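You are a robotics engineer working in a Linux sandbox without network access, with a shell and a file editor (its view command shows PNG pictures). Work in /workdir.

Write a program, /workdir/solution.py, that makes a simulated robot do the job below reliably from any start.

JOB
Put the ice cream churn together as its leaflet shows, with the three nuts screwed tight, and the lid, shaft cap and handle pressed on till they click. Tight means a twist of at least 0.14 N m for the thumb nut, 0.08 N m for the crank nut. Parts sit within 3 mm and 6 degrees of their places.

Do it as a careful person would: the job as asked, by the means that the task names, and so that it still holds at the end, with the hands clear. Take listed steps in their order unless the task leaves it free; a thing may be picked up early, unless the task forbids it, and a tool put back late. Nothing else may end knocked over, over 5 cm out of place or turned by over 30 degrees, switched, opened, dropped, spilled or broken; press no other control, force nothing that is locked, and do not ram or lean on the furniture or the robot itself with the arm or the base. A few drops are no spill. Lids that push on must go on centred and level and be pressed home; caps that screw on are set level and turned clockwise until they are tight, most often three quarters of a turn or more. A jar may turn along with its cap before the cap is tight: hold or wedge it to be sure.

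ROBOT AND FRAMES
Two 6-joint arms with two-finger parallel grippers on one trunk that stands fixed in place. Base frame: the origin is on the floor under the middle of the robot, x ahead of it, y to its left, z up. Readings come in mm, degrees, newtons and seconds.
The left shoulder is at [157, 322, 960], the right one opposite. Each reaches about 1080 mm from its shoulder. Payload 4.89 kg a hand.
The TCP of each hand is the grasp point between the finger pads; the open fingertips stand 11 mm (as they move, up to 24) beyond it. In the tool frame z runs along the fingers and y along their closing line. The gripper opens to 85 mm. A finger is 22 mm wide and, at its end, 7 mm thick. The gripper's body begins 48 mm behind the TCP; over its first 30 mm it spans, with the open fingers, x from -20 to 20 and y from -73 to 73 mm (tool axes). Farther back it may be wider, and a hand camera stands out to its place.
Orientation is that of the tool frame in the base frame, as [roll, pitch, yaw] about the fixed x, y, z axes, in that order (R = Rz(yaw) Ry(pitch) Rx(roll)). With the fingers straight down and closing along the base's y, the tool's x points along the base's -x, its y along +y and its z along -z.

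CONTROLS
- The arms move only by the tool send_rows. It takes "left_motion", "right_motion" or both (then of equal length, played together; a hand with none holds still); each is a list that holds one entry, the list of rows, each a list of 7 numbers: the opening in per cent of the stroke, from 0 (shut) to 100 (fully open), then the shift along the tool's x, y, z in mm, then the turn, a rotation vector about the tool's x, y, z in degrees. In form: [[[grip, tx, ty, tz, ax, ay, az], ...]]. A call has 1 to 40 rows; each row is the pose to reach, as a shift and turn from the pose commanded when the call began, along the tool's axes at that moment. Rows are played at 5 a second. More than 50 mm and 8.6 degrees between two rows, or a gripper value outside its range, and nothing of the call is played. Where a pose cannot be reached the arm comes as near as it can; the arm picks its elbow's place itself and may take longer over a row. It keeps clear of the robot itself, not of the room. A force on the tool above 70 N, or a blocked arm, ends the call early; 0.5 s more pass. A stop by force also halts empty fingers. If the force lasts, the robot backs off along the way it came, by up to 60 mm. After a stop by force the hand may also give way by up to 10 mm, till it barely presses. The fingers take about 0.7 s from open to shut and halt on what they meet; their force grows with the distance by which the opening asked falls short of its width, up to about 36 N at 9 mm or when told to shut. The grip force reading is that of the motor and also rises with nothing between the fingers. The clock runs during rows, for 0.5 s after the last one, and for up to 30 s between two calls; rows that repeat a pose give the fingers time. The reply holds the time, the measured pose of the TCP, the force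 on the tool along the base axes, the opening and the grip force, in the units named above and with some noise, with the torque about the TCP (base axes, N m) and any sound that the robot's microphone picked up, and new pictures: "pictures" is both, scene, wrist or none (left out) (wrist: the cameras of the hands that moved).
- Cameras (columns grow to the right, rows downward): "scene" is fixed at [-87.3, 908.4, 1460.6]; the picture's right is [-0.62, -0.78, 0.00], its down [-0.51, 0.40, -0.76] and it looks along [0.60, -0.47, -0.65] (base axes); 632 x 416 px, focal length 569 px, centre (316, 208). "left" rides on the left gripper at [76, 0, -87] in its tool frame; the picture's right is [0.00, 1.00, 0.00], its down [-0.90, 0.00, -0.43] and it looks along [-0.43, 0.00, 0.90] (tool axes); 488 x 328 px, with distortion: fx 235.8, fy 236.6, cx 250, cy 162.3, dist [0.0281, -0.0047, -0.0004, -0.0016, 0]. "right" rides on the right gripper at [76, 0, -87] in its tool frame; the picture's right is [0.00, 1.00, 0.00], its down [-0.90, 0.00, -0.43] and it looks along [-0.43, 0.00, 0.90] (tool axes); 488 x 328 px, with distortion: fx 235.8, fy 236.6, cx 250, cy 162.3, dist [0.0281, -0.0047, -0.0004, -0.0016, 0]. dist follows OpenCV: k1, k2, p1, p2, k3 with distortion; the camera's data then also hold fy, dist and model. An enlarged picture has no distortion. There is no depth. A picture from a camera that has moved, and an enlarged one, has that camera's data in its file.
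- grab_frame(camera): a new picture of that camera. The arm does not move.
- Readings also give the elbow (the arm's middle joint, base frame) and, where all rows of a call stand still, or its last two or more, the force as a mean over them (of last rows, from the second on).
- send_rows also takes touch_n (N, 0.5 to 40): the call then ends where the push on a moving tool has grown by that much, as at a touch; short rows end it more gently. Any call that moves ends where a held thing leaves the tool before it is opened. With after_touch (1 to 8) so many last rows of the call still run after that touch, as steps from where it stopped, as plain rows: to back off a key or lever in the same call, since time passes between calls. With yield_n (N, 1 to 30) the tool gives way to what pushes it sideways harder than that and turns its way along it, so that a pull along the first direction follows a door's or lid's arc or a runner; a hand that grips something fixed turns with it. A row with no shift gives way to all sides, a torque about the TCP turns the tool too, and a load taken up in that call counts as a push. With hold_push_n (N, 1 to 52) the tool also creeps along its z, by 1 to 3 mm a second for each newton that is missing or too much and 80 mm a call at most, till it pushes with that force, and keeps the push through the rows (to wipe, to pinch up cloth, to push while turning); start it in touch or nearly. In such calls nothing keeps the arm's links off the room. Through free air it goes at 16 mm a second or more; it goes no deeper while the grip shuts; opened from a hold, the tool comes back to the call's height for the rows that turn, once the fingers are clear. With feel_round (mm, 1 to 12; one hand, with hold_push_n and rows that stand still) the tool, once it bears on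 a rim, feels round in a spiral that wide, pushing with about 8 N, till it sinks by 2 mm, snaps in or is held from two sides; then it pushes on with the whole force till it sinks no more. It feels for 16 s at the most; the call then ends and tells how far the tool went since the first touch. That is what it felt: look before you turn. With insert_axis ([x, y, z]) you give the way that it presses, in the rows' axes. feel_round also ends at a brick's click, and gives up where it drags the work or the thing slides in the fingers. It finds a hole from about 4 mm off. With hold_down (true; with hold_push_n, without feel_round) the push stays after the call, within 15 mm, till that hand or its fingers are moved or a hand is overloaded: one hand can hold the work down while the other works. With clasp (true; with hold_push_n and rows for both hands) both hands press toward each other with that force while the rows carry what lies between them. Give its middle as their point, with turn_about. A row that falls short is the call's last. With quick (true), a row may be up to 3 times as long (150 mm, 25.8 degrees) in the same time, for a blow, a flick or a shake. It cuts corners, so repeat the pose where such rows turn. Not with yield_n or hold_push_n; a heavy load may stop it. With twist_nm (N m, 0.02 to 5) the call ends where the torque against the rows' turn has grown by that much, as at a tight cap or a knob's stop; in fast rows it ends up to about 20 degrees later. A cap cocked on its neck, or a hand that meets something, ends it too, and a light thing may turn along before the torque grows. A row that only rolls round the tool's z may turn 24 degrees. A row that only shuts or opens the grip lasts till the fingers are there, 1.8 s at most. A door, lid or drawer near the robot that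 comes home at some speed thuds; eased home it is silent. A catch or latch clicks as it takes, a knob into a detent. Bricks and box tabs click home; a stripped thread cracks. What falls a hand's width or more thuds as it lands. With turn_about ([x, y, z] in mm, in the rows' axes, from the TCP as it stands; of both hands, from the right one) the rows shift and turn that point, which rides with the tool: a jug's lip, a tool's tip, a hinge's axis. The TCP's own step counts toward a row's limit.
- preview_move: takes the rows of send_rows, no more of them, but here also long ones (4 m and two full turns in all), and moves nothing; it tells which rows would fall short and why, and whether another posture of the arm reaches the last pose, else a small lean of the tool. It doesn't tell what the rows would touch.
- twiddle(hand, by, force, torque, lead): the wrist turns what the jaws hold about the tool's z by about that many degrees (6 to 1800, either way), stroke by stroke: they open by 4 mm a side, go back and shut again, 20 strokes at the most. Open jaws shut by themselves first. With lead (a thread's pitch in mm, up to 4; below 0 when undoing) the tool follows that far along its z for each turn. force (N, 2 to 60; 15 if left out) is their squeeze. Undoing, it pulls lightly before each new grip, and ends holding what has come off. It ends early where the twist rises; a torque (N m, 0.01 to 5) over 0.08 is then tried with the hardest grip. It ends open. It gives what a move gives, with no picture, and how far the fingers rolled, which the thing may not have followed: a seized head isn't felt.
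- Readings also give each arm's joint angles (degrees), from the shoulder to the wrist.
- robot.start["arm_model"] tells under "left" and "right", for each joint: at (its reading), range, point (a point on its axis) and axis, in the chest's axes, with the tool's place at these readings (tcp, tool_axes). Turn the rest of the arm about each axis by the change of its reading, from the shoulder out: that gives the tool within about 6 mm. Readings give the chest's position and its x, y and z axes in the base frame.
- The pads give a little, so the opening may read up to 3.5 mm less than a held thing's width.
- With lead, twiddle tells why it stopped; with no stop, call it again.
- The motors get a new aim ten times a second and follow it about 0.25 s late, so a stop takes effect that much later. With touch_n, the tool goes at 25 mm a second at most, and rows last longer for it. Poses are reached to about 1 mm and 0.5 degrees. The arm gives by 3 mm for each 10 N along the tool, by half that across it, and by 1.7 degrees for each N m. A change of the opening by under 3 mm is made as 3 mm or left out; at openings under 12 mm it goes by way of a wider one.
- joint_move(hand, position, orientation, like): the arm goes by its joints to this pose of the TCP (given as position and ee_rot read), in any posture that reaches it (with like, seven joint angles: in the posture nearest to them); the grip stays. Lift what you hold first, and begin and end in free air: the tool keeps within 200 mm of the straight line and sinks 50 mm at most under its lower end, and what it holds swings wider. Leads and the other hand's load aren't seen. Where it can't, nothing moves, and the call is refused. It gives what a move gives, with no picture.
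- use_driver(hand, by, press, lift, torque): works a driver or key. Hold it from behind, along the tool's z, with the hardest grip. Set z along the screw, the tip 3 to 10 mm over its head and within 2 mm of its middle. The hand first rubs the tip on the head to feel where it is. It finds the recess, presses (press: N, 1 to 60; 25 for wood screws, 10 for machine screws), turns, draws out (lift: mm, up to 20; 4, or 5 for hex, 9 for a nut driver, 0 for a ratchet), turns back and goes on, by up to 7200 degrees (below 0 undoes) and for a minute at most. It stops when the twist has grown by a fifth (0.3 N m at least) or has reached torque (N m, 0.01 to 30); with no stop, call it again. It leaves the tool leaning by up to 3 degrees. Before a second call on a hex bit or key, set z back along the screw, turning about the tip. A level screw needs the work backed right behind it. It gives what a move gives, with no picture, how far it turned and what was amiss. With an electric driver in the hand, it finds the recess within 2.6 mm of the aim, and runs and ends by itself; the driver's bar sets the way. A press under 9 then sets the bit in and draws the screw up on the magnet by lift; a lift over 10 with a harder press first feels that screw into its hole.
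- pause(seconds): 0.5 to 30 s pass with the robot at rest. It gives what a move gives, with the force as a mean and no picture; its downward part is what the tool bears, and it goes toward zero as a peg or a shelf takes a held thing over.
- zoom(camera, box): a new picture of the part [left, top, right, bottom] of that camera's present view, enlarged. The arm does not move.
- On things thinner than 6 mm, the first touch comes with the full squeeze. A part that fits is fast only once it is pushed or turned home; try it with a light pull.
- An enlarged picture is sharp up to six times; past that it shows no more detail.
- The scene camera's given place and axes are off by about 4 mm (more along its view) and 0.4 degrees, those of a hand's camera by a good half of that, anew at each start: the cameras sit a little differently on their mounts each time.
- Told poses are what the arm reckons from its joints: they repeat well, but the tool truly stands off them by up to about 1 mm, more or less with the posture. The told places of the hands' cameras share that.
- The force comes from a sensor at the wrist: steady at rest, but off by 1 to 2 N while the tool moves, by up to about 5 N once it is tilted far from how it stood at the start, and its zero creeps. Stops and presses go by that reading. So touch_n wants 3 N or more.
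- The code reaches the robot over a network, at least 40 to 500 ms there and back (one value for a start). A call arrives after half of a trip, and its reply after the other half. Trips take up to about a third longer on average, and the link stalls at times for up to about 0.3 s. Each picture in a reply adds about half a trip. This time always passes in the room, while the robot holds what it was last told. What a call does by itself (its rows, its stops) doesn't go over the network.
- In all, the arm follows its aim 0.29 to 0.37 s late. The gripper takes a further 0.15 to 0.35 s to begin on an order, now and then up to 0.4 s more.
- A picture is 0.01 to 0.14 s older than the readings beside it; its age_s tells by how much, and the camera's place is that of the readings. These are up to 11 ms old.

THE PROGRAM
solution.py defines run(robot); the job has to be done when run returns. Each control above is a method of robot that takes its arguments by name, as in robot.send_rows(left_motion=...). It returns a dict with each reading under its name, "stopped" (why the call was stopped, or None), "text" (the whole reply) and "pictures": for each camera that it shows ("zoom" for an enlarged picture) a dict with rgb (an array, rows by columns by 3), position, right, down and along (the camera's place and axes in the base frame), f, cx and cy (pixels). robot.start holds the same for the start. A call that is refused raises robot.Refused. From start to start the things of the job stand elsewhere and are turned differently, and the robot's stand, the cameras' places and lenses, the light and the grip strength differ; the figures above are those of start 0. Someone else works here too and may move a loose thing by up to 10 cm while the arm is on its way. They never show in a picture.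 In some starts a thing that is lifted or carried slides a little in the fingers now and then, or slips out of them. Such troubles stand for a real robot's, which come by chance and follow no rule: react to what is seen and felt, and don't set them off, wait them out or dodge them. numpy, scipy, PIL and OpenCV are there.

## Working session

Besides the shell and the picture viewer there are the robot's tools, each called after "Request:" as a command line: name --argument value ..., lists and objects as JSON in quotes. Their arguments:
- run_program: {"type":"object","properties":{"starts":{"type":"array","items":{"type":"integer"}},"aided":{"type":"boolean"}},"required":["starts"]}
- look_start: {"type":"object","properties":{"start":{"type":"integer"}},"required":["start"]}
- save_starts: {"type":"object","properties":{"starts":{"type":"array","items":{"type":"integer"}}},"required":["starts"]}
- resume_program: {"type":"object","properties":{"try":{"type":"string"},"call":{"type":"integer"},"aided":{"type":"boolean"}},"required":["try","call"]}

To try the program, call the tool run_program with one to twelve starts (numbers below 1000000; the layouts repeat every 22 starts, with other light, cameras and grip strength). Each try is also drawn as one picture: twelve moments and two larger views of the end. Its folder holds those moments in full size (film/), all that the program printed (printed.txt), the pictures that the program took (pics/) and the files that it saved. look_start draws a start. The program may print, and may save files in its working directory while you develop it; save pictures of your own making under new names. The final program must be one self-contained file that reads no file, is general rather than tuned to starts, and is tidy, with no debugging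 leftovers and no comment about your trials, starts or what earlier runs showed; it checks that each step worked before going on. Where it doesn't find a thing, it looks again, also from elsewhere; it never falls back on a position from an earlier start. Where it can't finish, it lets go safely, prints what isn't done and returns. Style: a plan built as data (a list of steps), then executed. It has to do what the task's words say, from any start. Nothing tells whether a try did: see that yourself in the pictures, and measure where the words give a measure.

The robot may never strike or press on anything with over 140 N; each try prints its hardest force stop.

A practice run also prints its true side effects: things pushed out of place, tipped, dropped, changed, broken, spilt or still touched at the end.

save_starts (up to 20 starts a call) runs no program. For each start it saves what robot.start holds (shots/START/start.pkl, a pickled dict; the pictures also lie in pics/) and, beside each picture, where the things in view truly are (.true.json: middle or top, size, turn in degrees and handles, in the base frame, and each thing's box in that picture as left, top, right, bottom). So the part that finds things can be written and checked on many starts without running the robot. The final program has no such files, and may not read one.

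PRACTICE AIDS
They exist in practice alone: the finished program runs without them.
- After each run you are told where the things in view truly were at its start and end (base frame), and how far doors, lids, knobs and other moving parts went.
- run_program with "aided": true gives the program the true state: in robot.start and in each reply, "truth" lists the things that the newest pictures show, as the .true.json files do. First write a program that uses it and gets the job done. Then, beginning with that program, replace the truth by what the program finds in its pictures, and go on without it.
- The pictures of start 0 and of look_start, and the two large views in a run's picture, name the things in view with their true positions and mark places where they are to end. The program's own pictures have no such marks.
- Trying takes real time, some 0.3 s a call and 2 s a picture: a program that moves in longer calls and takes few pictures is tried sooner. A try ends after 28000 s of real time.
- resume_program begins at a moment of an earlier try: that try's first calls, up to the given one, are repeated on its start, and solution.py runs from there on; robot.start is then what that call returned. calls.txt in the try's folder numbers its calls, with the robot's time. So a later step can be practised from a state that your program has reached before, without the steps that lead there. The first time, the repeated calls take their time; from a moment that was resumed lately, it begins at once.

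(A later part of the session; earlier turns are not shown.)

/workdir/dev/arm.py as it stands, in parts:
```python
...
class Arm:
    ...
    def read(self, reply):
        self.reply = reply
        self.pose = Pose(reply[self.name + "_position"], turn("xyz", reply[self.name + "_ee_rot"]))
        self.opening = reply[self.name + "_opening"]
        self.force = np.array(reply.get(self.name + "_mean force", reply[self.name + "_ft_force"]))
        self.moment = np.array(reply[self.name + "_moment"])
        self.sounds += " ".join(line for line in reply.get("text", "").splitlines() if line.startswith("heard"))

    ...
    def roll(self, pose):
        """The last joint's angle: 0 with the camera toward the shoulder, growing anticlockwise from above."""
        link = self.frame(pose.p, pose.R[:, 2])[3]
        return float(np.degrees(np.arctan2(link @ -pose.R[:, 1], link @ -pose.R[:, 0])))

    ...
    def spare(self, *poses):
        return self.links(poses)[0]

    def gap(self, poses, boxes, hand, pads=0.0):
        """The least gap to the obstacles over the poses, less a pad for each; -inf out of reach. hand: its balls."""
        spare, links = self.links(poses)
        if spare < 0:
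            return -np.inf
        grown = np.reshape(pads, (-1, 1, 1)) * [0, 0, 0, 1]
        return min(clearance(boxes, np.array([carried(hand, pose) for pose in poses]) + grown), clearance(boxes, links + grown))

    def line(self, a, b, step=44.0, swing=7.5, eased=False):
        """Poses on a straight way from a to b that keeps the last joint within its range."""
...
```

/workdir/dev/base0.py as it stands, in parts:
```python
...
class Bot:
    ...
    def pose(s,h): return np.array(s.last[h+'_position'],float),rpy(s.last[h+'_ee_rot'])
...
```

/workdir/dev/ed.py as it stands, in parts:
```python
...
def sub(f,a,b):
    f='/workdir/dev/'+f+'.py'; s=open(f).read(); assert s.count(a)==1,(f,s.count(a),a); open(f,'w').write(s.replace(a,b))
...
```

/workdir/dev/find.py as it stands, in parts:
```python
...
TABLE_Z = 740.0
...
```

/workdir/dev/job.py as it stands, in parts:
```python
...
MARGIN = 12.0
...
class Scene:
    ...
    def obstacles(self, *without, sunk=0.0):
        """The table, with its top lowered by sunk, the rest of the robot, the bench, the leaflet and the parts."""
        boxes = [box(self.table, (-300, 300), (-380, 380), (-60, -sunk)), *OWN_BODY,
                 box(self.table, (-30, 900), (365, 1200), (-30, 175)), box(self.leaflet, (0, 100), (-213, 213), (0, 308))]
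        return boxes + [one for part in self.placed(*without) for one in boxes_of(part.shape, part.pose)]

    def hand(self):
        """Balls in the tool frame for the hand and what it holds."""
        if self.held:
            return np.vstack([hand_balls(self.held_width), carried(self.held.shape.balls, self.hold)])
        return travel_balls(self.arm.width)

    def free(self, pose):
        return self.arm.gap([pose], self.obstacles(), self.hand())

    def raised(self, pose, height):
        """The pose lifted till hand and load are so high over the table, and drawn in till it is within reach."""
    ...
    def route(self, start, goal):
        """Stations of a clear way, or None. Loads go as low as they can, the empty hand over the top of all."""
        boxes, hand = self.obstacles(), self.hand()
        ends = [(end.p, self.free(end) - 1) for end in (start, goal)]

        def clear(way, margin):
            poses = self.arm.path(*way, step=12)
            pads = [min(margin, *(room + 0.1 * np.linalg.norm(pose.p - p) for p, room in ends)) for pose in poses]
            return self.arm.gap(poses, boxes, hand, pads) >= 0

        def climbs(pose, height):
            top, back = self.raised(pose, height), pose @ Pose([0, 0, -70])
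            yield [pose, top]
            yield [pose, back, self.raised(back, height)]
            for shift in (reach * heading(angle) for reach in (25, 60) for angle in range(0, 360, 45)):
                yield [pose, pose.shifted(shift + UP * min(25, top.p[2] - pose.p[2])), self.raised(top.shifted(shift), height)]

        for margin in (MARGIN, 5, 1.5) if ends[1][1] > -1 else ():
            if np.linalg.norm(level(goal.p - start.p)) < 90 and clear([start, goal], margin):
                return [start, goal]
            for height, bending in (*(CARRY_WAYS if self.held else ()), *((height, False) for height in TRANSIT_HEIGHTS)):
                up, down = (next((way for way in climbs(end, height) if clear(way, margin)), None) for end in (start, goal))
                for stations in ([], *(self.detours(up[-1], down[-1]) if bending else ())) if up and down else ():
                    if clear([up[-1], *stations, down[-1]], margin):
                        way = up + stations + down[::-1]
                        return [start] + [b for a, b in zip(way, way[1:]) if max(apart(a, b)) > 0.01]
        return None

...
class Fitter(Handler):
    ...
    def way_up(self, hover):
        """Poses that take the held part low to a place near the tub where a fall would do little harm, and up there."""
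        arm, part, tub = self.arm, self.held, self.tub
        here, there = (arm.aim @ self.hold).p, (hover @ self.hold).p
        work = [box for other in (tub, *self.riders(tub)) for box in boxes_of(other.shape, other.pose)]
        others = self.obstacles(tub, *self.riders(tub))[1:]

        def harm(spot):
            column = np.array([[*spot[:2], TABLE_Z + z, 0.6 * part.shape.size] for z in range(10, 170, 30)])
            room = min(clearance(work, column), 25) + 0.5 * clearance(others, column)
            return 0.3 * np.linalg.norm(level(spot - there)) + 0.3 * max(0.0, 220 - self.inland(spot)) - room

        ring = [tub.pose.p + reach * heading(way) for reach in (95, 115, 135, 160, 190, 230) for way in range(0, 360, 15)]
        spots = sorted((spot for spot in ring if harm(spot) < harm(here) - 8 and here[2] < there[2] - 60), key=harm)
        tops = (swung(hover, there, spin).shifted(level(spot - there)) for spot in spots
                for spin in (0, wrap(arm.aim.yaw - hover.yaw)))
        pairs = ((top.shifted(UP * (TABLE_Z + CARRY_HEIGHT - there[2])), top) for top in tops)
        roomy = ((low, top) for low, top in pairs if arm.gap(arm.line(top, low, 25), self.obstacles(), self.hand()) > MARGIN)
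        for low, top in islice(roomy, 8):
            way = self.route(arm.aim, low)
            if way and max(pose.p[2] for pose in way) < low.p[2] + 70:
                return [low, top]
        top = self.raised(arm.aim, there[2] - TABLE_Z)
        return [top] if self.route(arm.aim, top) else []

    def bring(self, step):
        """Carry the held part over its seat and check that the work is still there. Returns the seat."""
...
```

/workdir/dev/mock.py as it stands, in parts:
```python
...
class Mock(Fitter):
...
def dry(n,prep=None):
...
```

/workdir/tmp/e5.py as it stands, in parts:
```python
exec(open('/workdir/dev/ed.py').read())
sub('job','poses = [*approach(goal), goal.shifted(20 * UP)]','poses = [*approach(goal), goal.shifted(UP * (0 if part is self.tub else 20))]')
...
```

```bash
cd /workdir; cat dev/find.py; cat dev/dbg.py; cat dev/t_stand.py
```

```text
# ---------------------------------------------------------------- finding things

TABLE_Z = 740.0
TABLE = Shape([block(-300, 300, 380, 0, 18)], 180)
TABLE_TOP = Shape([block(-300, 300, 380, 0, 0.1)], 180)
LEAFLET = Shape([block(0, 3, 210, 0, 304), block(-0.5, 0, 200, 10, 99), block(-0.5, 0, 200, 99, 188)], 360)
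LEAFLET_ON_TABLE = Pose([90, 0, 0], turn("y", 30))
STAND = Shape([block(0, 200, 214, 0, 2)], 360)  # the plate behind the leaflet's foot


def plain_view(picture, mount=None):
    """A View of any picture, with the lens's distortion taken out."""
    if "dist" in picture:
        lens = np.array([[picture["f"], 0, picture["cx"] - 0.5], [0, picture["fy"], picture["cy"] - 0.5], [0, 0, 1]])
        ideal = lens.copy()
        ideal[1, 1] = picture["f"]
        picture = dict(picture, rgb=cv2.undistort(np.asarray(picture["rgb"]), lens, np.array(picture["dist"]), None, ideal))
    return View(picture, mount)


def hues(tone):
    """Green over red, blue over green and brightness, all as logarithms."""
    return tone[..., 1] - tone[..., 0], tone[..., 2] - tone[..., 1], tone.mean(-1)


def find_table(views):
    """The table top's pose: its middle, with x pointing away from the robot."""
    step = 8.0
    x, y = np.meshgrid(np.arange(-200, 1700, step), np.arange(-1200, 1500, step), indexing="ij")
    grid = np.stack([x, y, np.full_like(x, TABLE_Z)], -1)
    votes = np.zeros(x.shape, np.float32)
    for view in views:
        pixels = view.project(grid)
        green, blue, light = hues(view.sample(view.tone, pixels))
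        top = (green > 0.03) & (green - blue > 0.07) & (green < 0.42) & (blue < 0.09) & (light > 4.4)
        wood = (green < -0.17) & (blue < -0.2) & (light > 4.0)
        votes += view.within(pixels) * (top - 0.7 * wood)
    best = (-np.inf, None)
    middle = ((votes.shape[1] - 1) / 2, (votes.shape[0] - 1) / 2)
    for yaw in np.arange(-90, 90, 1.5):
        spin = cv2.getRotationMatrix2D(middle, -yaw, 1.0)
        sums = cv2.boxFilter(cv2.warpAffine(votes, spin, votes.shape[::-1]), -1, (95, 75))
        if sums.max() > best[0]:
            row, column = np.unravel_index(sums.argmax(), sums.shape)
            column, row = cv2.invertAffineTransform(spin) @ [column, row, 1]
            best = (sums.max(), upright([x[0, 0] + row * step, y[0, 0] + column * step, TABLE_Z], yaw))
    return best[1]


def table_hue(views, table):
    """The hues of the bare table top."""
    front = table(np.array([[(x, y, 0.0) for x in range(-280, 60, 12)] for y in range(-360, 361, 12)]))
    found = [np.stack(hues(view.sample(view.tone, pixels)), -1)[view.within(pixels)]
             for view in views for pixels in [view.project(front)]]
    return np.median(np.vstack(found), 0)


def likeness(view, tint, hue):
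    """For each pixel, from 0 to 1, how well it has this tint against the table's hue."""
    if tint not in view.maps:
        green, blue, _ = hues(view.tone)
        green, blue, strength = green - hue[0], blue - hue[1], np.hypot(*tint)
        share = (green * tint[0] + blue * tint[1]) / strength ** 2
        aside = (green * tint[1] - blue * tint[0]) / strength
        near = np.exp(-0.5 * (aside / (0.03 + 0.12 * strength * np.abs(share))) ** 2)
        view.maps[tint] = (np.interp(share, (0.3, 0.65, 1.7, 2.4), (0, 1, 1, 0)) * near).astype(np.float32)
    return view.maps[tint]


def hidden_by(view, things):
    """A mask of the pixels that the things or the view's blockers cover."""
    mask = np.zeros((view.height, view.width), np.uint8)
    for shape, pose in (*view.blockers, *things):
        mask |= view.cover(shape, pose)
    return cv2.dilate(mask, np.ones((5, 5), np.uint8))


def hidden_from(eye, point, things):
    return any(shape.hides(pose.inv()(point[None]), pose.inv()(eye))[0] for shape, pose in things)


def best_views(views, point, others, count):
    """The views that show the point, the sharpest first, from different places where there is a choice."""
    ranked = []
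    for view in views:
        if view.within(view.project(point), 12) and not hidden_from(view.camera.p, point, (*view.blockers, *others)):
            ranked.append((view.scale(point) * (1.5 - 0.5 * view.within(view.project(point), 50)), view))
    ranked = [view for _, view in sorted(ranked, key=lambda pair: pair[0])]
    twins = [sum(np.linalg.norm(view.camera.p - other.camera.p) < 20 for other in ranked[:k])
             for k, view in enumerate(ranked)]
    return [ranked[k] for k in np.argsort(twins, kind="stable")[:count]]


def colour_match(part, pose, views, hue, others):
    """How well the part's tint fills its outline in the views and stays inside it, from 0 to 1."""
    inner, outer, shades = [], [], []
    for view in views:
        cover, free = view.cover(part.shape, pose), hidden_by(view, others) == 0
        band = 2 * int(np.clip(5 / view.scale(pose.p), 3, 20)) + 1
        inside = (cover > 0) & free
        around = (cv2.dilate(cover, np.ones((band, band), np.uint8)) > cv2.dilate(cover, np.ones((3, 3)))) & free
        if inside.sum() > 20 and around.sum() > 20:
            like, light = likeness(view, part.tint, hue), view.tone.mean(-1)
            inner.append(like[inside].mean())
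            outer.append(like[around].mean())
            shades.append(light[inside].mean() - np.median(light[around]))
    if not inner:
        return 0.0
    fitting = part.shade[0] < np.mean(shades) < part.shade[1]
    return float(np.clip(1.5 * (np.mean(inner) - np.mean(outer)), 0, 1)) * (1.0 if fitting else 0.5)


def candidates(part, rest, views, table, hue, others, count):
    """Places on the table where the views show a spot of the part's tint."""
    corners, step = rest(part.shape.corners), 3.0
    extent = np.ptp(corners, axis=0)
    x, y = np.meshgrid(np.arange(-305, 305, step), np.arange(-385, 385, step), indexing="ij")
    grid = table(np.stack([x, y, np.full_like(x, min(corners[:, 2].min() + 0.5 * extent[2], corners[:, 2].mean()))], -1))
    votes, seen = np.zeros(x.shape, np.float32), np.full(x.shape, 0.7, np.float32)
    for view in views:
        top = cv2.erode(view.cover(TABLE_TOP, table), np.ones((5, 5), np.uint8))
        pixels, free = view.project(grid), (top > hidden_by(view, others)).astype(np.float32)
        usable = view.within(pixels) * view.sample(free, pixels)
        votes += usable * view.sample(likeness(view, part.tint, hue), pixels)
        seen += usable
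    blur = 0.3 * np.sqrt(extent[0] * extent[1]) / step
    votes = cv2.GaussianBlur(votes / seen, (0, 0), blur) - 0.8 * cv2.GaussianBlur(votes / seen, (0, 0), 3 * blur)
    places, least = [], max(0.04, 0.25 * votes.max())
    while len(places) < count and votes.max() > least:
        peak = np.unravel_index(votes.argmax(), votes.shape)
        places.append(table([x[peak], y[peak], 0]))
        votes[np.hypot(x - x[peak], y - y[peak]) < 8 + 0.5 * extent[:2].max()] = 0
    return places


def outlines(part, views, table, others, count):
    """Places on the table where the views show the edges of a round part that stands upright."""
    found = []
    for place in (table([x, y, 0]) for x in range(-260, 261, 65) for y in range(-330, 331, 66)):
        seen = best_views(views, place + UP * part.shape.height, others, 2)
        found += [search(part.shape, [upright(place)], seen, disc_of(48, 4), 6)] if seen else []
    return [pose.p for pose, _ in sorted(found, key=lambda pair: -pair[1])[:count]]


def places_of(part, rest, views, table, hue, others, count):
    """Where the part may rest so. The canister mirrors the table, and upright it shows little of its own tint."""
    if part.kind == "canister" and rest is part.rests[0]:
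        return outlines(part, views, table, others, count)
    return candidates(part, rest, views, table, hue, others, count)


def confidence(part, pose, quality, views, hue, others):
    """From 0 to 1, how well edges and tint agree with a pose; the canister's edges may speak alone."""
    return max(np.sqrt(quality * colour_match(part, pose, views, hue, others)), (quality - 0.1) * (part.kind == "canister"))


def turns_of(part, rest, step):
    """The yaws to try for a part that rests this way, so that its far end moves by about step mm."""
    period = part.shape.period if abs(rest.R[2, 2]) > 0.999 else 360
    reach = np.linalg.norm(rest(part.shape.corners)[:, :2], axis=1).max()
    return np.linspace(0, period, max(1, int(np.radians(period) * reach / step + 0.5)), endpoint=False)


def examine(part, rest, place, views, hue, others, riders=(), shape=None):
    """The part's best pose near a place on the table, and a score from 0 to 1. riders: things in the part's frame."""
    shape = shape or part.shape
    views = best_views(views, place + UP * rest(shape.centre)[2], others, 3)
    if not views:
        return None, 0.0
    step = float(np.clip(shape.size / 14, 2, 5))
    poses = [upright(place, yaw) @ rest for yaw in turns_of(part, rest, 2 * step)]
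    pose, _ = search(shape, poses, views[:2], disc_of(6 + min(0.6 * shape.size, 36), step), 1.5 * step)
    others = others + [(rider, pose @ seat) for rider, seat in riders]
    pose, quality = fit(shape, pose, views, (9, 9, 2, 0.01, 0.01, 9 if len(poses) > 1 else 0.01), others, (5, 3))
    return pose, confidence(part, pose, quality, views, hue, others)


def find_part(part, shape, views, table, hue, others, riders):
    """The likeliest pose in the views of a part in its usual rest, and its score. riders: what is mounted on it."""
    best, seats = (None, 0.0), [(rider, part.pose.inv() @ rider.pose) for rider in riders]
    beacons = [(rider, seat) for rider, seat in seats if rider.kind in ("lid", "bridge")]
    riders = [(rider.shape, seat) for rider, seat in seats if rider.kind != "bridge"]
    for beacon, seat in (*beacons, (part, part.rests[0])):
        for place in places_of(beacon, seat, views, table, hue, others, 6 if beacon is part else 1):
            best = max(best, examine(part, part.rests[0], place, views, hue, others, riders, shape), key=lambda found: found[1])
            if best[1] > 0.8:
                return best
    return best


def guesses(part, views, table, hue, others):
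    """Poses of the part on the table, resting in any of its ways, the likeliest first."""
    found = [examine(part, rest, place, views, hue, others)
             for rest in part.rests for place in places_of(part, rest, views, table, hue, others, 4)]
    return [pose for pose, score in sorted(found, key=lambda pair: -pair[1]) if score > 0.2]


def perches(part, tub, views, hue, others, count):
    """Points in and on the tub where the views show the part's tint."""
    step, alike = 4.0, [(shape, pose) for shape, pose in others if shape is part.shape]
    grid = tub(np.stack(np.meshgrid(*[np.arange(-110, 111, step)] * 2, np.arange(14, 220, step)), -1))
    rows, votes, seen = grid.reshape(len(grid), -1, 3), 0.0, 0.7
    for view in views:
        pixels, free = view.project(rows), 1 - hidden_by(view, alike).astype(np.float32)
        usable = view.within(pixels) * view.sample(free, pixels)
        votes, seen = votes + usable * view.sample(likeness(view, part.tint, hue), pixels), seen + usable
    votes, points = gaussian_filter((votes / seen).reshape(grid.shape[:3]), 0.4 * part.shape.size / step), []
    while len(points) < count and votes.max() > 0.03:
        points.append(grid[np.unravel_index(votes.argmax(), votes.shape)])
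        votes[np.linalg.norm(grid - points[-1], axis=-1) < 8 + part.shape.size] = 0
    return points


def all_attitudes(shape, step):
    """Axes for the shape in every direction, about step degrees apart."""
    spins = np.arange(0, shape.period, step * shape.size / np.linalg.norm(shape.corners[:, :2], axis=1).max())
    return [turn("z", yaw) @ turn("y", tilt) @ turn("z", spin) for tilt in np.linspace(0, 180, int(180 / step) + 1)
            for yaw in np.linspace(0, 360, int(360 * np.sin(np.radians(tilt)) / step) + 1, endpoint=False)
            for spin in (spins if len(spins) else [0])]


def attitude(part, middle, views, hue, others):
    """The pose of a part that lies anyhow with its middle near a point, from close views; and its score."""
    shape, fits = part.shape, [(None, 0.0)]
    step = float(np.clip(shape.size / 12, 1.5, 5))
    flat, disc = disc_of(4 + 0.9 * shape.size, step), disc_of(4 + 0.25 * shape.size, step)
    lying = [upright([*middle[:2], TABLE_Z], yaw) @ rest for rest in part.rests for yaw in turns_of(part, rest, 1.5 * step)
             if abs(TABLE_Z + rest(shape.centre)[2] - middle[2]) < 6 + 0.5 * shape.size]
    leaning = (Pose(middle - R @ shape.centre, R) for R in all_attitudes(shape, 18))
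    for poses, shifts in ((lying, flat), (leaning, np.vstack([disc + UP * step * k for k in range(-3, 4)]))):
        found = sorted((search(shape, [pose], views, shifts, 1.5 * step) for pose in poses), key=lambda pair: -pair[1])
        for pose, _ in found[:12]:
            pose, quality = fit(shape, pose, views, (6, 6, 6, 8, 8, 8), others, (12, 8, 5, 3, 2))
            if pose(shape.corners)[:, 2].min() > TABLE_Z - 3:
                fits.append((pose, quality * (0.7 + 0.3 * colour_match(part, pose, views, hue, others))))
        fits.sort(key=lambda pair: -pair[1])
        if fits[0][1] > 0.62:
            break
    best, score = fits[0]
    for rival, rival_score in fits[1:6]:
        if rival_score > 0.8 * score and rival.R[:, 2] @ best.R[:, 2] < 0.8:
            note("   rival", score, best.R[:, 2], rival_score, rival.R[:, 2], preference(shape, rival, best, views, others))  #DBG
            best = rival if preference(shape, rival, best, views, others) > 0 else best
    return best, score


def confirmed(shape, pose, views, others=()):
    """For each view, the share of the shape's edges that it shows at just this pose."""
    return [fit(shape, pose, [view], (0.15, 0.15, 0.15, 0.01, 0.01, 0.01), others, (2, 2))[1] for view in views]


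def right_way_up(part, pose, views):
    """For a part that lies flat, the pose or its reverse, by whether the upper face has the underside's countersink."""
    right, wrong = sorted((pose, pose @ Pose(UP * part.shape.height, turn("x", 180))), key=lambda side: side.tilt)
    note("   countersink", *confirmed(COUNTERSINKS[part.kind], wrong, views))  #DBG
    return wrong if max(confirmed(COUNTERSINKS[part.kind], wrong, views)) > 0.53 else right


def in_phase(part, pose, views, others):
    """A gear's pose, turned on by whole teeth if its hexagon then fits clearly better."""
    shape, pitch = HEXAGONS[part.kind]
    poses = [pose @ Pose(R=turn("z", angle)) for angle in range(0, part.shape.period, pitch)]
    note("   phase", np.array([np.mean(confirmed(shape, rival, views, others)) for rival in poses]))  #DBG
    return max(poses, key=lambda rival: np.mean(confirmed(shape, rival, views, others)) + 0.1 * (rival is poses[0]))


def find_leaflet(views, near, reach, turning):
    """The leaflet's pose, within reach (mm ahead and aside) and turning (degrees) of another; and its quality."""
    shifts = np.array([(x, y, 0.0) for x in range(-reach[0], reach[0] + 1, 3) for y in range(-reach[1], reach[1] + 1, 3)])
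    found = [search(LEAFLET, [swung(near, near.p, angle)], views, shifts @ turn("z", near.yaw).T, 4)
             for angle in np.arange(-turning, turning + 0.1, 0.75)]
    best = [pose for pose, _ in sorted(found, key=lambda pair: -pair[1])[:3]]
    return max((fit(LEAFLET, pose, views, (9, 9, 0.1, 0.01, 0.01, 2)) for pose in best), key=lambda pair: pair[1])


import pickle,time,base64,os
np.set_printoptions(suppress=True,precision=2,linewidth=250)
RESUME=None
T0=time.time()
def _f(v): return f'{v:.2f}' if isinstance(v,(float,np.floating)) else str(v)
def note(*a):
    with open('moves.txt','a') as f: print('>>',*map(_f,a),file=f)
def log(arm,rows,options):
    r=arm.reply; h=arm.name
    extra=' | '.join(l for l in r['text'].split('\n') if not l.startswith(('time_s','left_','right_','chest','left joints allow','right joints allow')))
    extra=extra.replace("the force on the tool changed by as much as was asked; the commanded pose now lies on the row's line, as far along as the tool got",'touch')
    with open('moves.txt','a') as f:
        print('#',getattr(arm.robot,'_n',''),'t',r['time_s'],h[0],len(rows),options or '','p',arm.pose.p,'r',round(arm.roll(arm.pose)),'e',(arm.pose.p-arm.aim.p).round(1),rotvec(arm.pose.R@arm.aim.R.T).round(1),'F',arm.force.round(1),'M',arm.moment,'w',round(arm.width,1),arm.opening,extra,file=f)
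LAST={}
def truth(scene,part):
    names={'tub':'churn tub','canister':'churn canister','dasher':'churn dasher','bridge':'gear bridge','crank':'churn crank','lid':'canister lid','handle':'crank handle'}
    l=[t for t in LAST.get('truth') or [] if t['name']==names.get(part.kind,part.kind)]
    if not l: return ''
    ref=(scene.arm.pose@scene.hold).p if part is scene.held else part.pose.p if part.pose else np.zeros(3)
    t=min(l,key=lambda t:np.linalg.norm(np.array(t['centre'])-ref))
    return f"TRUE{t['centre']} y{t['yaw']} t{t['tilt']} z{t['foot_top_z'][0]}"
def spy(robot):
    for name in ('zoom','send_rows','pause','twiddle','grab_frame'):
        def wrapped(*a,_f=getattr(robot,name),**k):
            r=(DROPS and _drop(_f,k)) or _f(*a,**k)
            if r.get('truth'): LAST['truth']=r['truth']
            return r
        try: setattr(robot,name,wrapped)
        except Exception as e: print('spy',e)
def show(part,pose,views,others):
    ims=[]
    for v in views:
        im=v.rgb.copy()
        for u,w in v.outline(part.shape,pose,6,others)[1]: im[int(round(w)),int(round(u))]=(255,0,255); im[int(round(w)),min(int(round(u))+1,v.width-1)]=(255,0,255)
        ims.append(im[::-1,::-1,::-1])
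    LAST['k']=LAST.get('k',0)+1
    cv2.imwrite(f"fit_{LAST['k']:03d}_{part.name.replace(' ','_')}.jpg",np.hstack(ims)); note('  pic',LAST['k'])
def _enc(v): return ('P',v.p,v.R) if isinstance(v,Pose) else v
def _dec(v): return Pose(v[1],v[2]) if isinstance(v,tuple) and len(v)==3 and isinstance(v[0],str) and v[0]=='P' else v
def mark(label,s):
    if 'spied' not in LAST: LAST['spied']=1; spy(s.arm.robot)
    n=getattr(s.arm.robot,'_n',0)
    st=dict(label=label,scene={k:_enc(v) for k,v in vars(s).items() if k not in('arm','helper','parts','tub','held')},held=s.held and s.held.name,
        parts={k:{a:_enc(b) for a,b in vars(p).items() if a not in('shape','grip','grips','rests','tint','shade')} for k,p in s.parts.items()},
        arms={a:{k:(_enc(v) if k!='lens' else dict(v,rgb=np.shape(v['rgb']))) for k,v in vars(getattr(s,a)).items() if k not in('robot','reply')} for a in('arm','helper')})
    pickle.dump(st,open(f"state_{n}.pkl",'wb')); note('=====',label,'call',n,'real',round(time.time()-T0),'cpu',round(time.process_time()))
def resumed(robot):
    st=pickle.loads(base64.b64decode(RESUME)); s=Fitter.__new__(Fitter)
    vars(s).update({k:_dec(v) for k,v in st['scene'].items()}); s.parts={}
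    for k,d in st['parts'].items(): s.parts[k]=Part(k); vars(s.parts[k]).update({'astray':d['pose'] is None,**{a:_dec(b) for a,b in d.items()}})
    s.tub=s.parts['tub']; s.held=st['held'] and s.parts[st['held']]
    for a,d in st['arms'].items():
        arm=Arm.__new__(Arm); vars(arm).update({k:_dec(v) for k,v in d.items()}); arm.lens['rgb']=np.zeros(arm.lens['rgb'],np.uint8); arm.robot=robot; arm.reply=robot.start; setattr(s,a,arm)
    return s
def resumed_plan():
    label=pickle.loads(base64.b64decode(RESUME)).get('label') or LABEL; names=[l for l,_ in PLAN]
    label={'turn':names[-1]}.get(label,label); return PLAN[names.index(label if label in names else 'mount the '+label):]
DROPS=0
DROPP=(.35,1,.3)
def keep(s,part,label,views,middle):
    n=getattr(s.arm.robot,'_n',0)
    vs=[dict(jpg=cv2.imencode('.png',v.rgb)[1],f=v.f,centre=v.centre,cam=_enc(v.camera),tool=_enc(v.tool),opening=s.arm.opening) for v in views]
    pickle.dump(dict(views=vs,middle=middle,name=part.name,label=label,hue=s.hue,table=_enc(s.table),leaflet=_enc(s.leaflet),truth=LAST.get('truth'),
        parts={k:(_enc(p.pose),p.mounted,p.astray) for k,p in s.parts.items()}),open(f"keep_{n:04d}_{label}.pkl",'wb'))
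def sabotage(s):
    """practice only: open the fingers somewhere on the way"""
    if not DROPS: return
    rng=LAST.setdefault('rng',np.random.default_rng(int(abs(s.table.p.sum())*100)+DROPS))
    todo=LAST.setdefault('todo',{st.part:int(rng.uniform()<DROPP[0]) if i<6 else int(rng.uniform()<DROPP[1])+int(rng.uniform()<DROPP[2]) for i,st in enumerate(STEPS)}); LAST['fuse']=None
    if todo[s.held.name]>0: LAST['fuse']=rng.uniform(40,190),rng.uniform(0,1)<.45,rng.uniform(0,110); LAST['scene']=s
def _drop(f,k):
    s=LAST.get('scene')
    if not(LAST.get('fuse') and s.held and k.get('quick') and k.get('left_motion')): return None
    h,late,d=LAST['fuse']; rows=k['left_motion'][0]; ps=[s.arm.aim@Pose(r[1:4],from_rotvec(r[4:]))@s.hold for r in rows]
    if ps[-1].p[2]<800: return None
    hit=[i for i,p in enumerate(ps) if (np.linalg.norm(level(p.p-ps[-1].p))<d+25 and p.p[2]>ps[-1].p[2]-10 if late else p.p[2]>min(740+h,ps[-1].p[2]-10))]
    i=hit[0]; g=min(100,(s.held_width+12)/.85); LAST['fuse']=None; LAST['todo'][s.held.name]-=1; note('DROP',s.held.name,s.tub.pose.inv()(ps[i].p))
    f(**dict(k,left_motion=[rows[:i+1]+[[g]+rows[i][1:]]])); r=f(left_motion=[[[0.]*7]*2])
    r['stopped']='the held thing left the tool'; return r
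"""dry run: every part in every rest at random places -> can it be fetched?  python3 dev/t_stand.py seed count [names]"""
import sys
exec(open('/workdir/dev/mock.py').read())
_show=show
rng=np.random.default_rng(int(sys.argv[1])); only=[a.replace('_',' ') for a in sys.argv[3:] if a!='v']
def hunt(s,part):
    if getattr(s,'fell',None) is not None: part.pose=s.fell; s.fell=None
    part.astray=False; s.log.append('hunt')
    s.go(s.raised(s.arm.aim,240))
Mock.hunt=hunt
_sd=Mock.set_down
def set_down(s,place):
    part=s.held; g=s.hold.inv(); _sd(s,place); s.log.append(f'>{place.tilt:.0f}')
    line=round(bearing(g.R[:,1])); rests=toppling(part.shape,line); ax=place.R@heading(line)
    tip=min(range(360),key=lambda t:np.linalg.norm(tipped(line,t)[2]-place.R[2]))
    if abs(wrap(rests[tip]-tip))>1:
        R=place.R@tipped(line,tip).T@tipped(line,rests[tip]); s.fell=Pose([*place.p[:2],TABLE_Z])@part.resting(R); s.log.append(f'fell{s.fell.tilt:.0f}')
Mock.set_down=set_down
def take_stock(s,step,part):
    if s.held: s.withdraw(); s.put_aside()
Mock.take_stock=take_stock
tot={}
for k in range(int(sys.argv[2])):
  for i,step in enumerate(STEPS):
    if step.part=='second thumb nut' or only and step.part not in only: continue
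    for j in range(len(Part(step.part).rests)):
        n=int(rng.integers(22)); r,f=setup(n); part=f.parts[step.part]
        if f.tub_reach(f.tub.pose)<10: f.tub.pose=f.tub_place(f.loose()) or f.tub.pose
        for st in STEPS[:i]: p=f.parts[st.part]; p.pose,p.mounted=f.seats(st)[0],True
        while True:
            d=rng.normal(0,170,3)*[1,1,0]; pose=upright(f.tub.pose.p+d,rng.uniform(0,360))@part.rests[j]; x,y,_=f.table.inv()(pose.p)
            if -285<x<40 and abs(y)<360 and clearance(f.obstacles(part)[1:],carried(part.shape.balls,pose))>1 and np.linalg.norm(d)>70: break
        part.pose=pose; f.log=[]; t=time.process_time(); res='OK'; tr=[]
        for a in range(4):
            try:
                if a: f.take_stock(step,part)
                f.fetch(step,part,True); break
            except Trouble as e: tr.append(str(e)[:45])
        else: res='FAIL'
        tot.setdefault((step.part,RESTS[part.kind][j]),[]).append(res=='OK')
        if res!='OK' or tr or len(f.log)>8 or VERB: print(res,n,step.part,RESTS[part.kind][j],f'x{x:.0f} y{y:.0f} r{np.linalg.norm(level(pose.p-f.arm.base)):.0f} dtub{np.linalg.norm(d):.0f} cpu{time.process_time()-t:.0f}',' '.join(f.log).replace(step.part,'P')[:130],sorted(set(tr)),flush=True)
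print(sum(map(sum,tot.values())),'of',sum(map(len,tot.values())))
```

```bash
cd /workdir; cat dev/mock.py; cat dev/build.py; cat dev/v.sh
```

```text
"""dry run of the plan with perfect vision: python3 dev/mock.py starts..."""
import sys
exec(open('/workdir/dev/tools.py').read())
VERB='v' in sys.argv
def note(*a):
    if VERB: print('>>',*map(_f_,a))
def log(*a): pass
def show(*a): pass
def colour_match(*a): return 1.0
def fit(shape,pose,*a,**k): return pose,.9
def right_way_up(part,pose,views): return pose
class V:
    def __init__(s): s.blockers=[]; s.tool=Pose()
class Robot:
    class Refused(Exception): pass
    def __init__(s,n):
        s.start=pickle.load(open(f'/workdir/shots/{n}/start.pkl','rb')); s.t=0; s.calls=0; s.pics=0
        s.pose={h:Pose(s.start[h+'_position'],turn('xyz',s.start[h+'_ee_rot'])) for h in('left','right')}
        s.open=85.; s.floor=-1; s.between=0; s.twist=None; s.mz=0; s.text=''; s.fz=0; s.travel=0; s.high=0; s.rise=0
    def reply(s,stopped=None):
        r={'stopped':stopped,'text':s.text,'time_s':s.t}
        for h,p in s.pose.items():
            r.update({h+'_position':p.p,h+'_ee_rot':Rotation.from_matrix(p.R).as_euler('xyz',degrees=True),h+'_opening':s.open,h+'_ft_force':[0,0,s.fz],h+'_moment':[0,0,s.mz]})
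        return r
    def pause(s,seconds): s.t+=seconds+.3; s.calls+=1; return s.reply()
    def send_rows(s,left_motion=None,right_motion=None,quick=False,touch_n=None,twist_nm=None,**k):
        h='left' if left_motion else 'right'; rows=(left_motion or right_motion)[0]; base=s.pose[h]; last=base; s.calls+=1; s.t+=.8
        assert 0<len(rows)<=40
        ps=[base@Pose(r[1:4],from_rotvec(r[4:])) for r in rows]
        for a,b in zip([base]+ps,ps):
            d,an=apart(a,b); rv=rotvec(a.R.T@b.R); m=3 if quick else 1
            lim=8.6*m if np.hypot(*rv[:2])>.05 or d>.5 else max(24,8.6*m)
            assert d<=50*m and an<=lim,('row too long',d,an,quick)
        for r,p in zip(rows,ps):
            d,_=apart(last,p); s.t+=max(.2,d/25 if touch_n else 0)
            if h=='left':
                if s.f.arm.spare(p)<-3: print('   out of reach',s.f.arm.spare(p),p.p,s.label)
                if s.f.held: s.travel+=d; s.high+=np.linalg.norm(level(p.p-last.p))*((p@s.f.hold).p[2]>TABLE_Z+80); s.rise+=max(0,p.p[2]-last.p[2])
                s.open=max(r[0]*.85,s.between)
                if touch_n and p.p[2]<s.floor:
                    s.pose[h]=Pose([*p.p[:2],s.floor],p.R); return s.reply('touch row\'s line')
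                if not touch_n and p.p[2]<s.floor-8: s.text='heard: snap'
                if s.twist is not None and r[0]==0:
                    s.twist-=max(0,-wrap(p.yaw-last.yaw))
                    if s.twist<0:
                        s.mz=.3 if not twist_nm else 0
                        if twist_nm: s.pose[h]=p; return s.reply('twist')
            s.pose[h]=last=p
        r=s.reply(); s.text=''; return r
class Mock(Fitter):
    def measure(s,part,*a,**k): return part.pose,.9
    def check_hold(s): s.arm.robot.pics+=1
    def hunt(s,part): raise RuntimeError('hunt '+part.name)
    def close_on(s,part,g):
        r=s.arm.robot; r.between=g.width-1; tool=g.tool; s.log.append(part.name+(f'/{180-(part.pose@tool).tilt:.0f}' if (part.pose@tool).tilt<179 else '')+('*' if g.width!=part.grip.width else ''))
        super().close_on(part,g)
        if part is s.tub: r.between=0; s.log.append('DRAG from %s'%s.tub.pose.p.round())
    def let_go(s,slack): super().let_go(slack); s.arm.robot.between=0; s.arm.robot.floor=-1
    def set_down(s,place): s.arm.robot.floor=(place@s.hold.inv()).p[2]; super().set_down(place)
    def insert(s,step,seat):
        s.arm.robot.floor=(seat@s.hold.inv()).p[2]+step.stand; super().insert(step,seat); s.parts[step.part].pose=seat.shifted(UP*step.stand)
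    def press(s,step,part):
        s.arm.robot.floor=s.top_of(part)[2]+fingertip(12); super().press(step,part); s.arm.robot.floor=-1
    def screw(s,step,part):
        r=s.arm.robot; r.between=part.grip.width; r.twist=step.stand/step.pitch*360; super().screw(step,part); r.twist=None; r.between=0; r.mz=0
    def way_up(s,h):
        t=time.process_time(); w=super().way_up(h); t=time.process_time()-t
        if len(w)<2 or t>8: s.log.append(f'up{len(w)}:{s.held.name}:{t:.0f}s')
        return w
    def sweep(s,*a): w=super().sweep(*a); s.log.append(f'sw{w[1]-w[0]}'); return w
    def take_stock(s,*a): raise RuntimeError('trouble')
    def offset(s,step,part):
        part.pose=Pose(s.seats(step)[0].p,part.pose.R); return super().offset(step,part)
def look(s,points): s.robot.pics+=1; return V()
Arm.look=look
def setup(n):
    r=Robot(n); f=Mock(r); r.f=f; f.log=[]; r.label=''
    L=pickle.load(open('/workdir/tmp/leaf.pkl','rb'))[n%22]; f.table=Pose(*L[:2]); f.leaflet=Pose(*L[2:])
    seen={}
    for c in('scene','left','right'):
        d=json.load(open(f'/workdir/shots/{n}/pics/000_{c}.true.json'))
        for t in d['things']: seen[t['name'],tuple(t['centre'])]=t
    for t in seen.values():
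        name,pose=truth_pose(t)
        if name=='thumb nut': name='second thumb nut' if f.parts['first thumb nut'].pose else 'first thumb nut'
        if name in f.parts: f.parts[name].pose,f.parts[name].astray=pose,False
    for p in f.parts.values():
        if p.pose is None:
            p.pose=f.table@upright([0,0,0]); p.pose=upright(f.spots(p,f.table.p,.02)[3])@p.rests[0]; p.astray=False; f.log.append('(no '+p.name+')')
    f.arm.play(f.arm.line(f.arm.aim,f.raised(Pose(f.table([-200,0,300]),tool_axes(f.table.yaw)),180)))
    return r,f
def dry(n,prep=None):
    r,f=setup(n); t=time.process_time()
    if prep: prep(f)
    try:
        for step in STEPS: r.label=step.part; f.mount(step)
        r.label='turn'; f.turn_crank(CRANK_BEARING,3); res='OK'
    except (Trouble,RuntimeError) as e: res='FAIL '+r.label+': '+str(e)
    print(n,res,f't{r.t:.0f} calls{r.calls} pics{r.pics} carry{r.travel:.0f} high{r.high:.0f} rise{r.rise:.0f} cpu{time.process_time()-t:.0f}',[x for x in f.log if x not in f.parts],f.tub.pose.p[:2].round(),flush=True)
    return f
if sys.argv[0].endswith('mock.py'):
    for n in sys.argv[1:]:
        if n.isdigit(): dry(int(n))
"""build.py [final] [state.pkl] [extra.py]"""
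import sys,base64
a=sys.argv[1:]; final='final' in a
src=''.join(open(f'/workdir/dev/{n}.py').read() for n in ['vis','parts','find','arm']+([] if final else ['dbg'])+['job'])
if final: src=''.join(l for l in src.splitlines(True) if '#DBG' not in l)
for x in a:
    if x.endswith('.pkl'): src=src.replace('RESUME=None','RESUME='+repr(base64.b64encode(open(x,'rb').read())))
    if x.startswith('drops'): src=src.replace('DROPS=0','DROPS='+x[5:])
    if x.endswith('.py'): src+='\n\n'+open(x).read()
compile(src,'solution.py','exec'); open('/workdir/solution.py','w').write(src); print(len(src.splitlines()),'lines')
#!/bin/bash
# v.sh run from to [all] : condensed log
awk "/$2/,/$3/" /workdir/runs/$1/moves.txt | grep -v ' pic ' | { [ -n "$4" ] && cat || grep '^>>'; } | sed -e 's/array(//g; s/stopped in row \([0-9]*\) (left hand): the torque.*one/TWIST\1/; s/stopped in row \([0-9]*\) (left hand): /stop\1 /; s/\.0\([], ]\)/\1/g; s/  */ /g; s/^>> //; s/ 0.00 0.00 / /' | cut -c1-${W:-200}
```

```bash
cd /workdir; sleep 540; cat tmp/m1.txt tmp/m2.txt | cut -c1-260
```

```text
0 OK t730 calls350 pics152 carry8202 high1731 rise2406 cpu68 ['first thumb nut/30', 'sw135', 'up1:second thumb nut:0s', 'sw330', 'sw330', 'handle/42'] [596. 285.]
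1 OK t734 calls361 pics156 carry8592 high1553 rise2420 cpu82 ['lid/20', 'first thumb nut/20', 'sw330', 'sw130', 'sw330', 'handle/42'] [646. -77.]
2 OK t728 calls351 pics152 carry9012 high2185 rise2634 cpu68 ['canister/40', 'sw130', 'sw330', 'sw330', 'handle/42'] [637. -73.]
3 OK t696 calls341 pics148 carry7493 high1618 rise2425 cpu85 ['sw130', 'sw330', 'sw330', 'handle/42', 'up2:handle:10s'] [695.  30.]
4 OK t717 calls350 pics152 carry8075 high1633 rise2514 cpu86 ['canister/30', 'sw130', 'sw330', 'sw330', 'handle/42'] [649.   5.]
5 OK t767 calls361 pics156 carry10885 high1983 rise2652 cpu81 ['canister/10', 'dasher/20', 'sw130', 'sw330', 'sw330', 'handle/42'] [775.  55.]
6 OK t696 calls340 pics148 carry7166 high1759 rise2300 cpu73 ['sw330', 'sw130', 'up1:small gear:0s', 'sw330', 'handle/42'] [599. 501.]
11 OK t772 calls371 pics160 carry8890 high1639 rise2509 cpu80 ['dasher/20', 'sw130', 'sw330', 'up1:large gear:4s', 'shaft cap/10', 'sw330', 'handle/2', 'handle/42'] [706.  63.]
12 OK t748 calls361 pics156 carry9524 high1653 rise2542 cpu81 ['sw130', 'sw330', 'large gear/10', 'shaft cap/30', 'up1:crank:0s', 'sw330', 'handle/42'] [724.  82.]
13 OK t744 calls366 pics159 carry7257 high1648 rise2408 cpu73 ['dasher/10', 'sw330', 'sw130', 'crank nut/20', 'sw330', 'handle/2', 'handle/42'] [683.  47.]
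14 OK t727 calls352 pics152 carry8615 high1783 rise2470 cpu79 ['up1:first thumb nut:0s', 'sw330', 'sw130', 'shaft cap/10', 'sw330', 'handle/42'] [586. 435.]
there is no clear way for the arm
15 FAIL second thumb nut: trouble t360 calls170 pics74 carry5368 high625 rise1029 cpu39 ['DRAG from [807.  16. 740.]', 'canister/10', 'dasher/30', 'lid/10', 'sw130'] [730.  -5.]
16 OK t703 calls348 pics152 carry7003 high1518 rise2315 cpu65 ['sw130', 'sw330', 'large gear/20', 'up1:crank:0s', 'sw330', 'handle/42'] [638. 485.]
17 OK t725 calls342 pics148 carry7713 high1838 rise2392 cpu71 ['sw330', 'sw135', 'up1:crank:1s', 'up1:crank nut:11s', 'sw330', 'handle/42'] [630. 576.]
18 OK t743 calls360 pics156 carry8885 high1694 rise2493 cpu74 ['sw130', 'second thumb nut/20', 'sw330', 'crank/30', 'sw330', 'handle/42'] [702.  26.]
```

```bash
cd /workdir; cat > tmp/t5.py <<'E'
import sys
exec(open('/workdir/dev/mock.py').read())
import traceback
_go=Mock.go
def go(s,*goals):
    try: _go(s,*goals)
    except Trouble:
        traceback.print_stack(limit=4)
        print('aim',s.arm.aim.p,s.arm.roll(s.arm.aim),s.free(s.arm.aim),[(g.p,s.arm.roll(g),s.free(g),s.arm.spare(g)) for g in goals])
        st=s.arm.aim
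        for g in goals: print(s.route(st,g) is not None); st=g
        raise
Mock.go=go
dry(15)
E
python3 tmp/t5.py; cat tmp/m1.txt tmp/m2.txt | cut -c1-260 | grep -v '^[0-6] OK\|^1[1-8] OK'
```

```text
aim [690.   144.   784.24] 48.423636289464426 14.004093935395971 [(array([894.27,  90.29, 784.24]), 42.97320061180568, np.float64(14.00459441337356), np.float64(24.22366909876382)), (array([894.27,  90.29, 944.24]), 42.97320061180568, -inf, np.float64(-4.867437643603012)), (array([794.87, -43.85, 944.24]), 53.389770633008176, np.float64(14.453458655937268), np.float64(22.359502472515487))]
True
False
True
there is no clear way for the arm
15 FAIL second thumb nut: trouble t360 calls170 pics74 carry5368 high625 rise1029 cpu42 ['DRAG from [807.  16. 740.]', 'canister/10', 'dasher/30', 'lid/10', 'sw130'] [730.  -5.]
there is no clear way for the arm
15 FAIL second thumb nut: trouble t360 calls170 pics74 carry5368 high625 rise1029 cpu39 ['DRAG from [807.  16. 740.]', 'canister/10', 'dasher/30', 'lid/10', 'sw130'] [730.  -5.]  File "<string>", line 96, in dry
  File "job", line 1055, in mount
  File "job", line 876, in bring
  File "/workdir/tmp/t5.py", line 8, in go
    traceback.print_stack(limit=4)
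arm:170: RuntimeWarning: invalid value encountered in multiply
```

```bash
cd /workdir; cat > tmp/e.py <<'E'
exec(open('/workdir/dev/ed.py').read())
sub('job','''        roomy = ((low, top) for low, top in pairs if arm.gap(arm.line(top, low, 25), self.obstacles(), self.hand()) > MARGIN)
        for low, top in islice(roomy, 8):
            way = self.route(arm.aim, low)
            if way and max(pose.p[2] for pose in way) < low.p[2] + 70:
                return [low, top]
        top = self.raised(arm.aim, there[2] - TABLE_Z)
        return [top] if self.route(arm.aim, top) else []
''','''        roomy = ((low, top) for low, top in pairs
                 if arm.gap([top, *arm.line(top, low, 25)], self.obstacles(), self.hand()) > MARGIN)
        for low, top in islice(roomy, 8):
            way = self.route(arm.aim, low)
            if way and max(pose.p[2] for pose in way) < low.p[2] + 70 and self.route(top, hover):
                return [low, top]
        top = self.raised(arm.aim, there[2] - TABLE_Z)
        return [top] if self.route(arm.aim, top) and self.route(top, hover) else []
''')
sub('job','ends = [(end.p, self.free(end) - 1) for end in (start, goal)]','ends = [(end.p, max(self.free(end), -50) - 1) for end in (start, goal)]')
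E
cat dev/ed.py; python3 tmp/e.py; sleep 200; cat tmp/m1.txt tmp/m2.txt | cut -c1-260 | grep -v '^[0-6] OK\|^1[1-8] OK'; python3 dev/mock.py 15
```

```text
import re
def sub(f,a,b):
    f='/workdir/dev/'+f+'.py'; s=open(f).read(); assert s.count(a)==1,(f,s.count(a),a); open(f,'w').write(s.replace(a,b))
def method(f,name,new):
    """replace def name(...) block (top-level or method) by new text"""
    f='/workdir/dev/'+f+'.py'; s=open(f).read()
    m=list(re.finditer(r'^( *)def '+name+r'\(',s,re.M)); assert len(m)==1,(name,len(m)); m=m[0]; ind=len(m.group(1))
    lines=s[m.start():].splitlines(True); n=1
    while n<len(lines) and (not lines[n].strip() or len(lines[n])-len(lines[n].lstrip())>ind): n+=1
    while not lines[n-1].strip(): n-=1
    open(f,'w').write(s[:m.start()]+new.lstrip('\n')+''.join(lines[n:]))
7 OK t771 calls370 pics160 carry9758 high1769 rise2662 cpu90 ['dasher/20', 'sw130', 'sw330', 'up1:large gear:0s', 'crank/10*', 'crank nut/10', 'sw330', 'handle/42'] [676.  -8.]
8 OK t706 calls342 pics148 carry8853 high1674 rise2420 cpu74 ['sw330', 'sw130', 'up2:shaft cap:10s', 'sw330', 'handle/42'] [607. 535.]
9 OK t783 calls377 pics164 carry10144 high1707 rise2542 cpu76 ['canister/10', 'dasher/50', 'sw130', 'sw330', 'shaft cap/20', 'sw330', 'handle/2', 'handle/42'] [762.  37.]
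there is no clear way for the arm
15 FAIL second thumb nut: trouble t360 calls170 pics74 carry5368 high625 rise1029 cpu39 ['DRAG from [807.  16. 740.]', 'canister/10', 'dasher/30', 'lid/10', 'sw130'] [730.  -5.]
19 OK t714 calls350 pics152 carry8067 high1712 rise2406 cpu76 ['sw130', 'sw330', 'large gear/20', 'up1:crank:10s', 'sw330', 'handle/42'] [621. -88.]
20 OK t723 calls349 pics152 carry7734 high1544 rise2343 cpu64 ['dasher/10', 'sw330', 'sw130', 'up1:crank nut:1s', 'sw330', 'handle/42'] [708. -33.]
21 OK t720 calls350 pics152 carry7836 high1552 rise2372 cpu63 ['dasher/10', 'up1:lid:0s', 'sw130', 'sw330', 'sw330', 'handle/42'] [708.  44.]
15 OK t807 calls388 pics170 carry10553 high1644 rise2627 cpu89 ['DRAG from [807.  16. 740.]', 'canister/10', 'dasher/30', 'lid/10', 'sw130', 'sw330', 'up1:crank:8s', 'crank nut/20', 'sw330', 'handle/42'] [730.  -5.]
```

```bash
cd /workdir; cp dev/job.py tmp/job_v7a.py; python3 dev/build.py
```

```text
2379 lines
```

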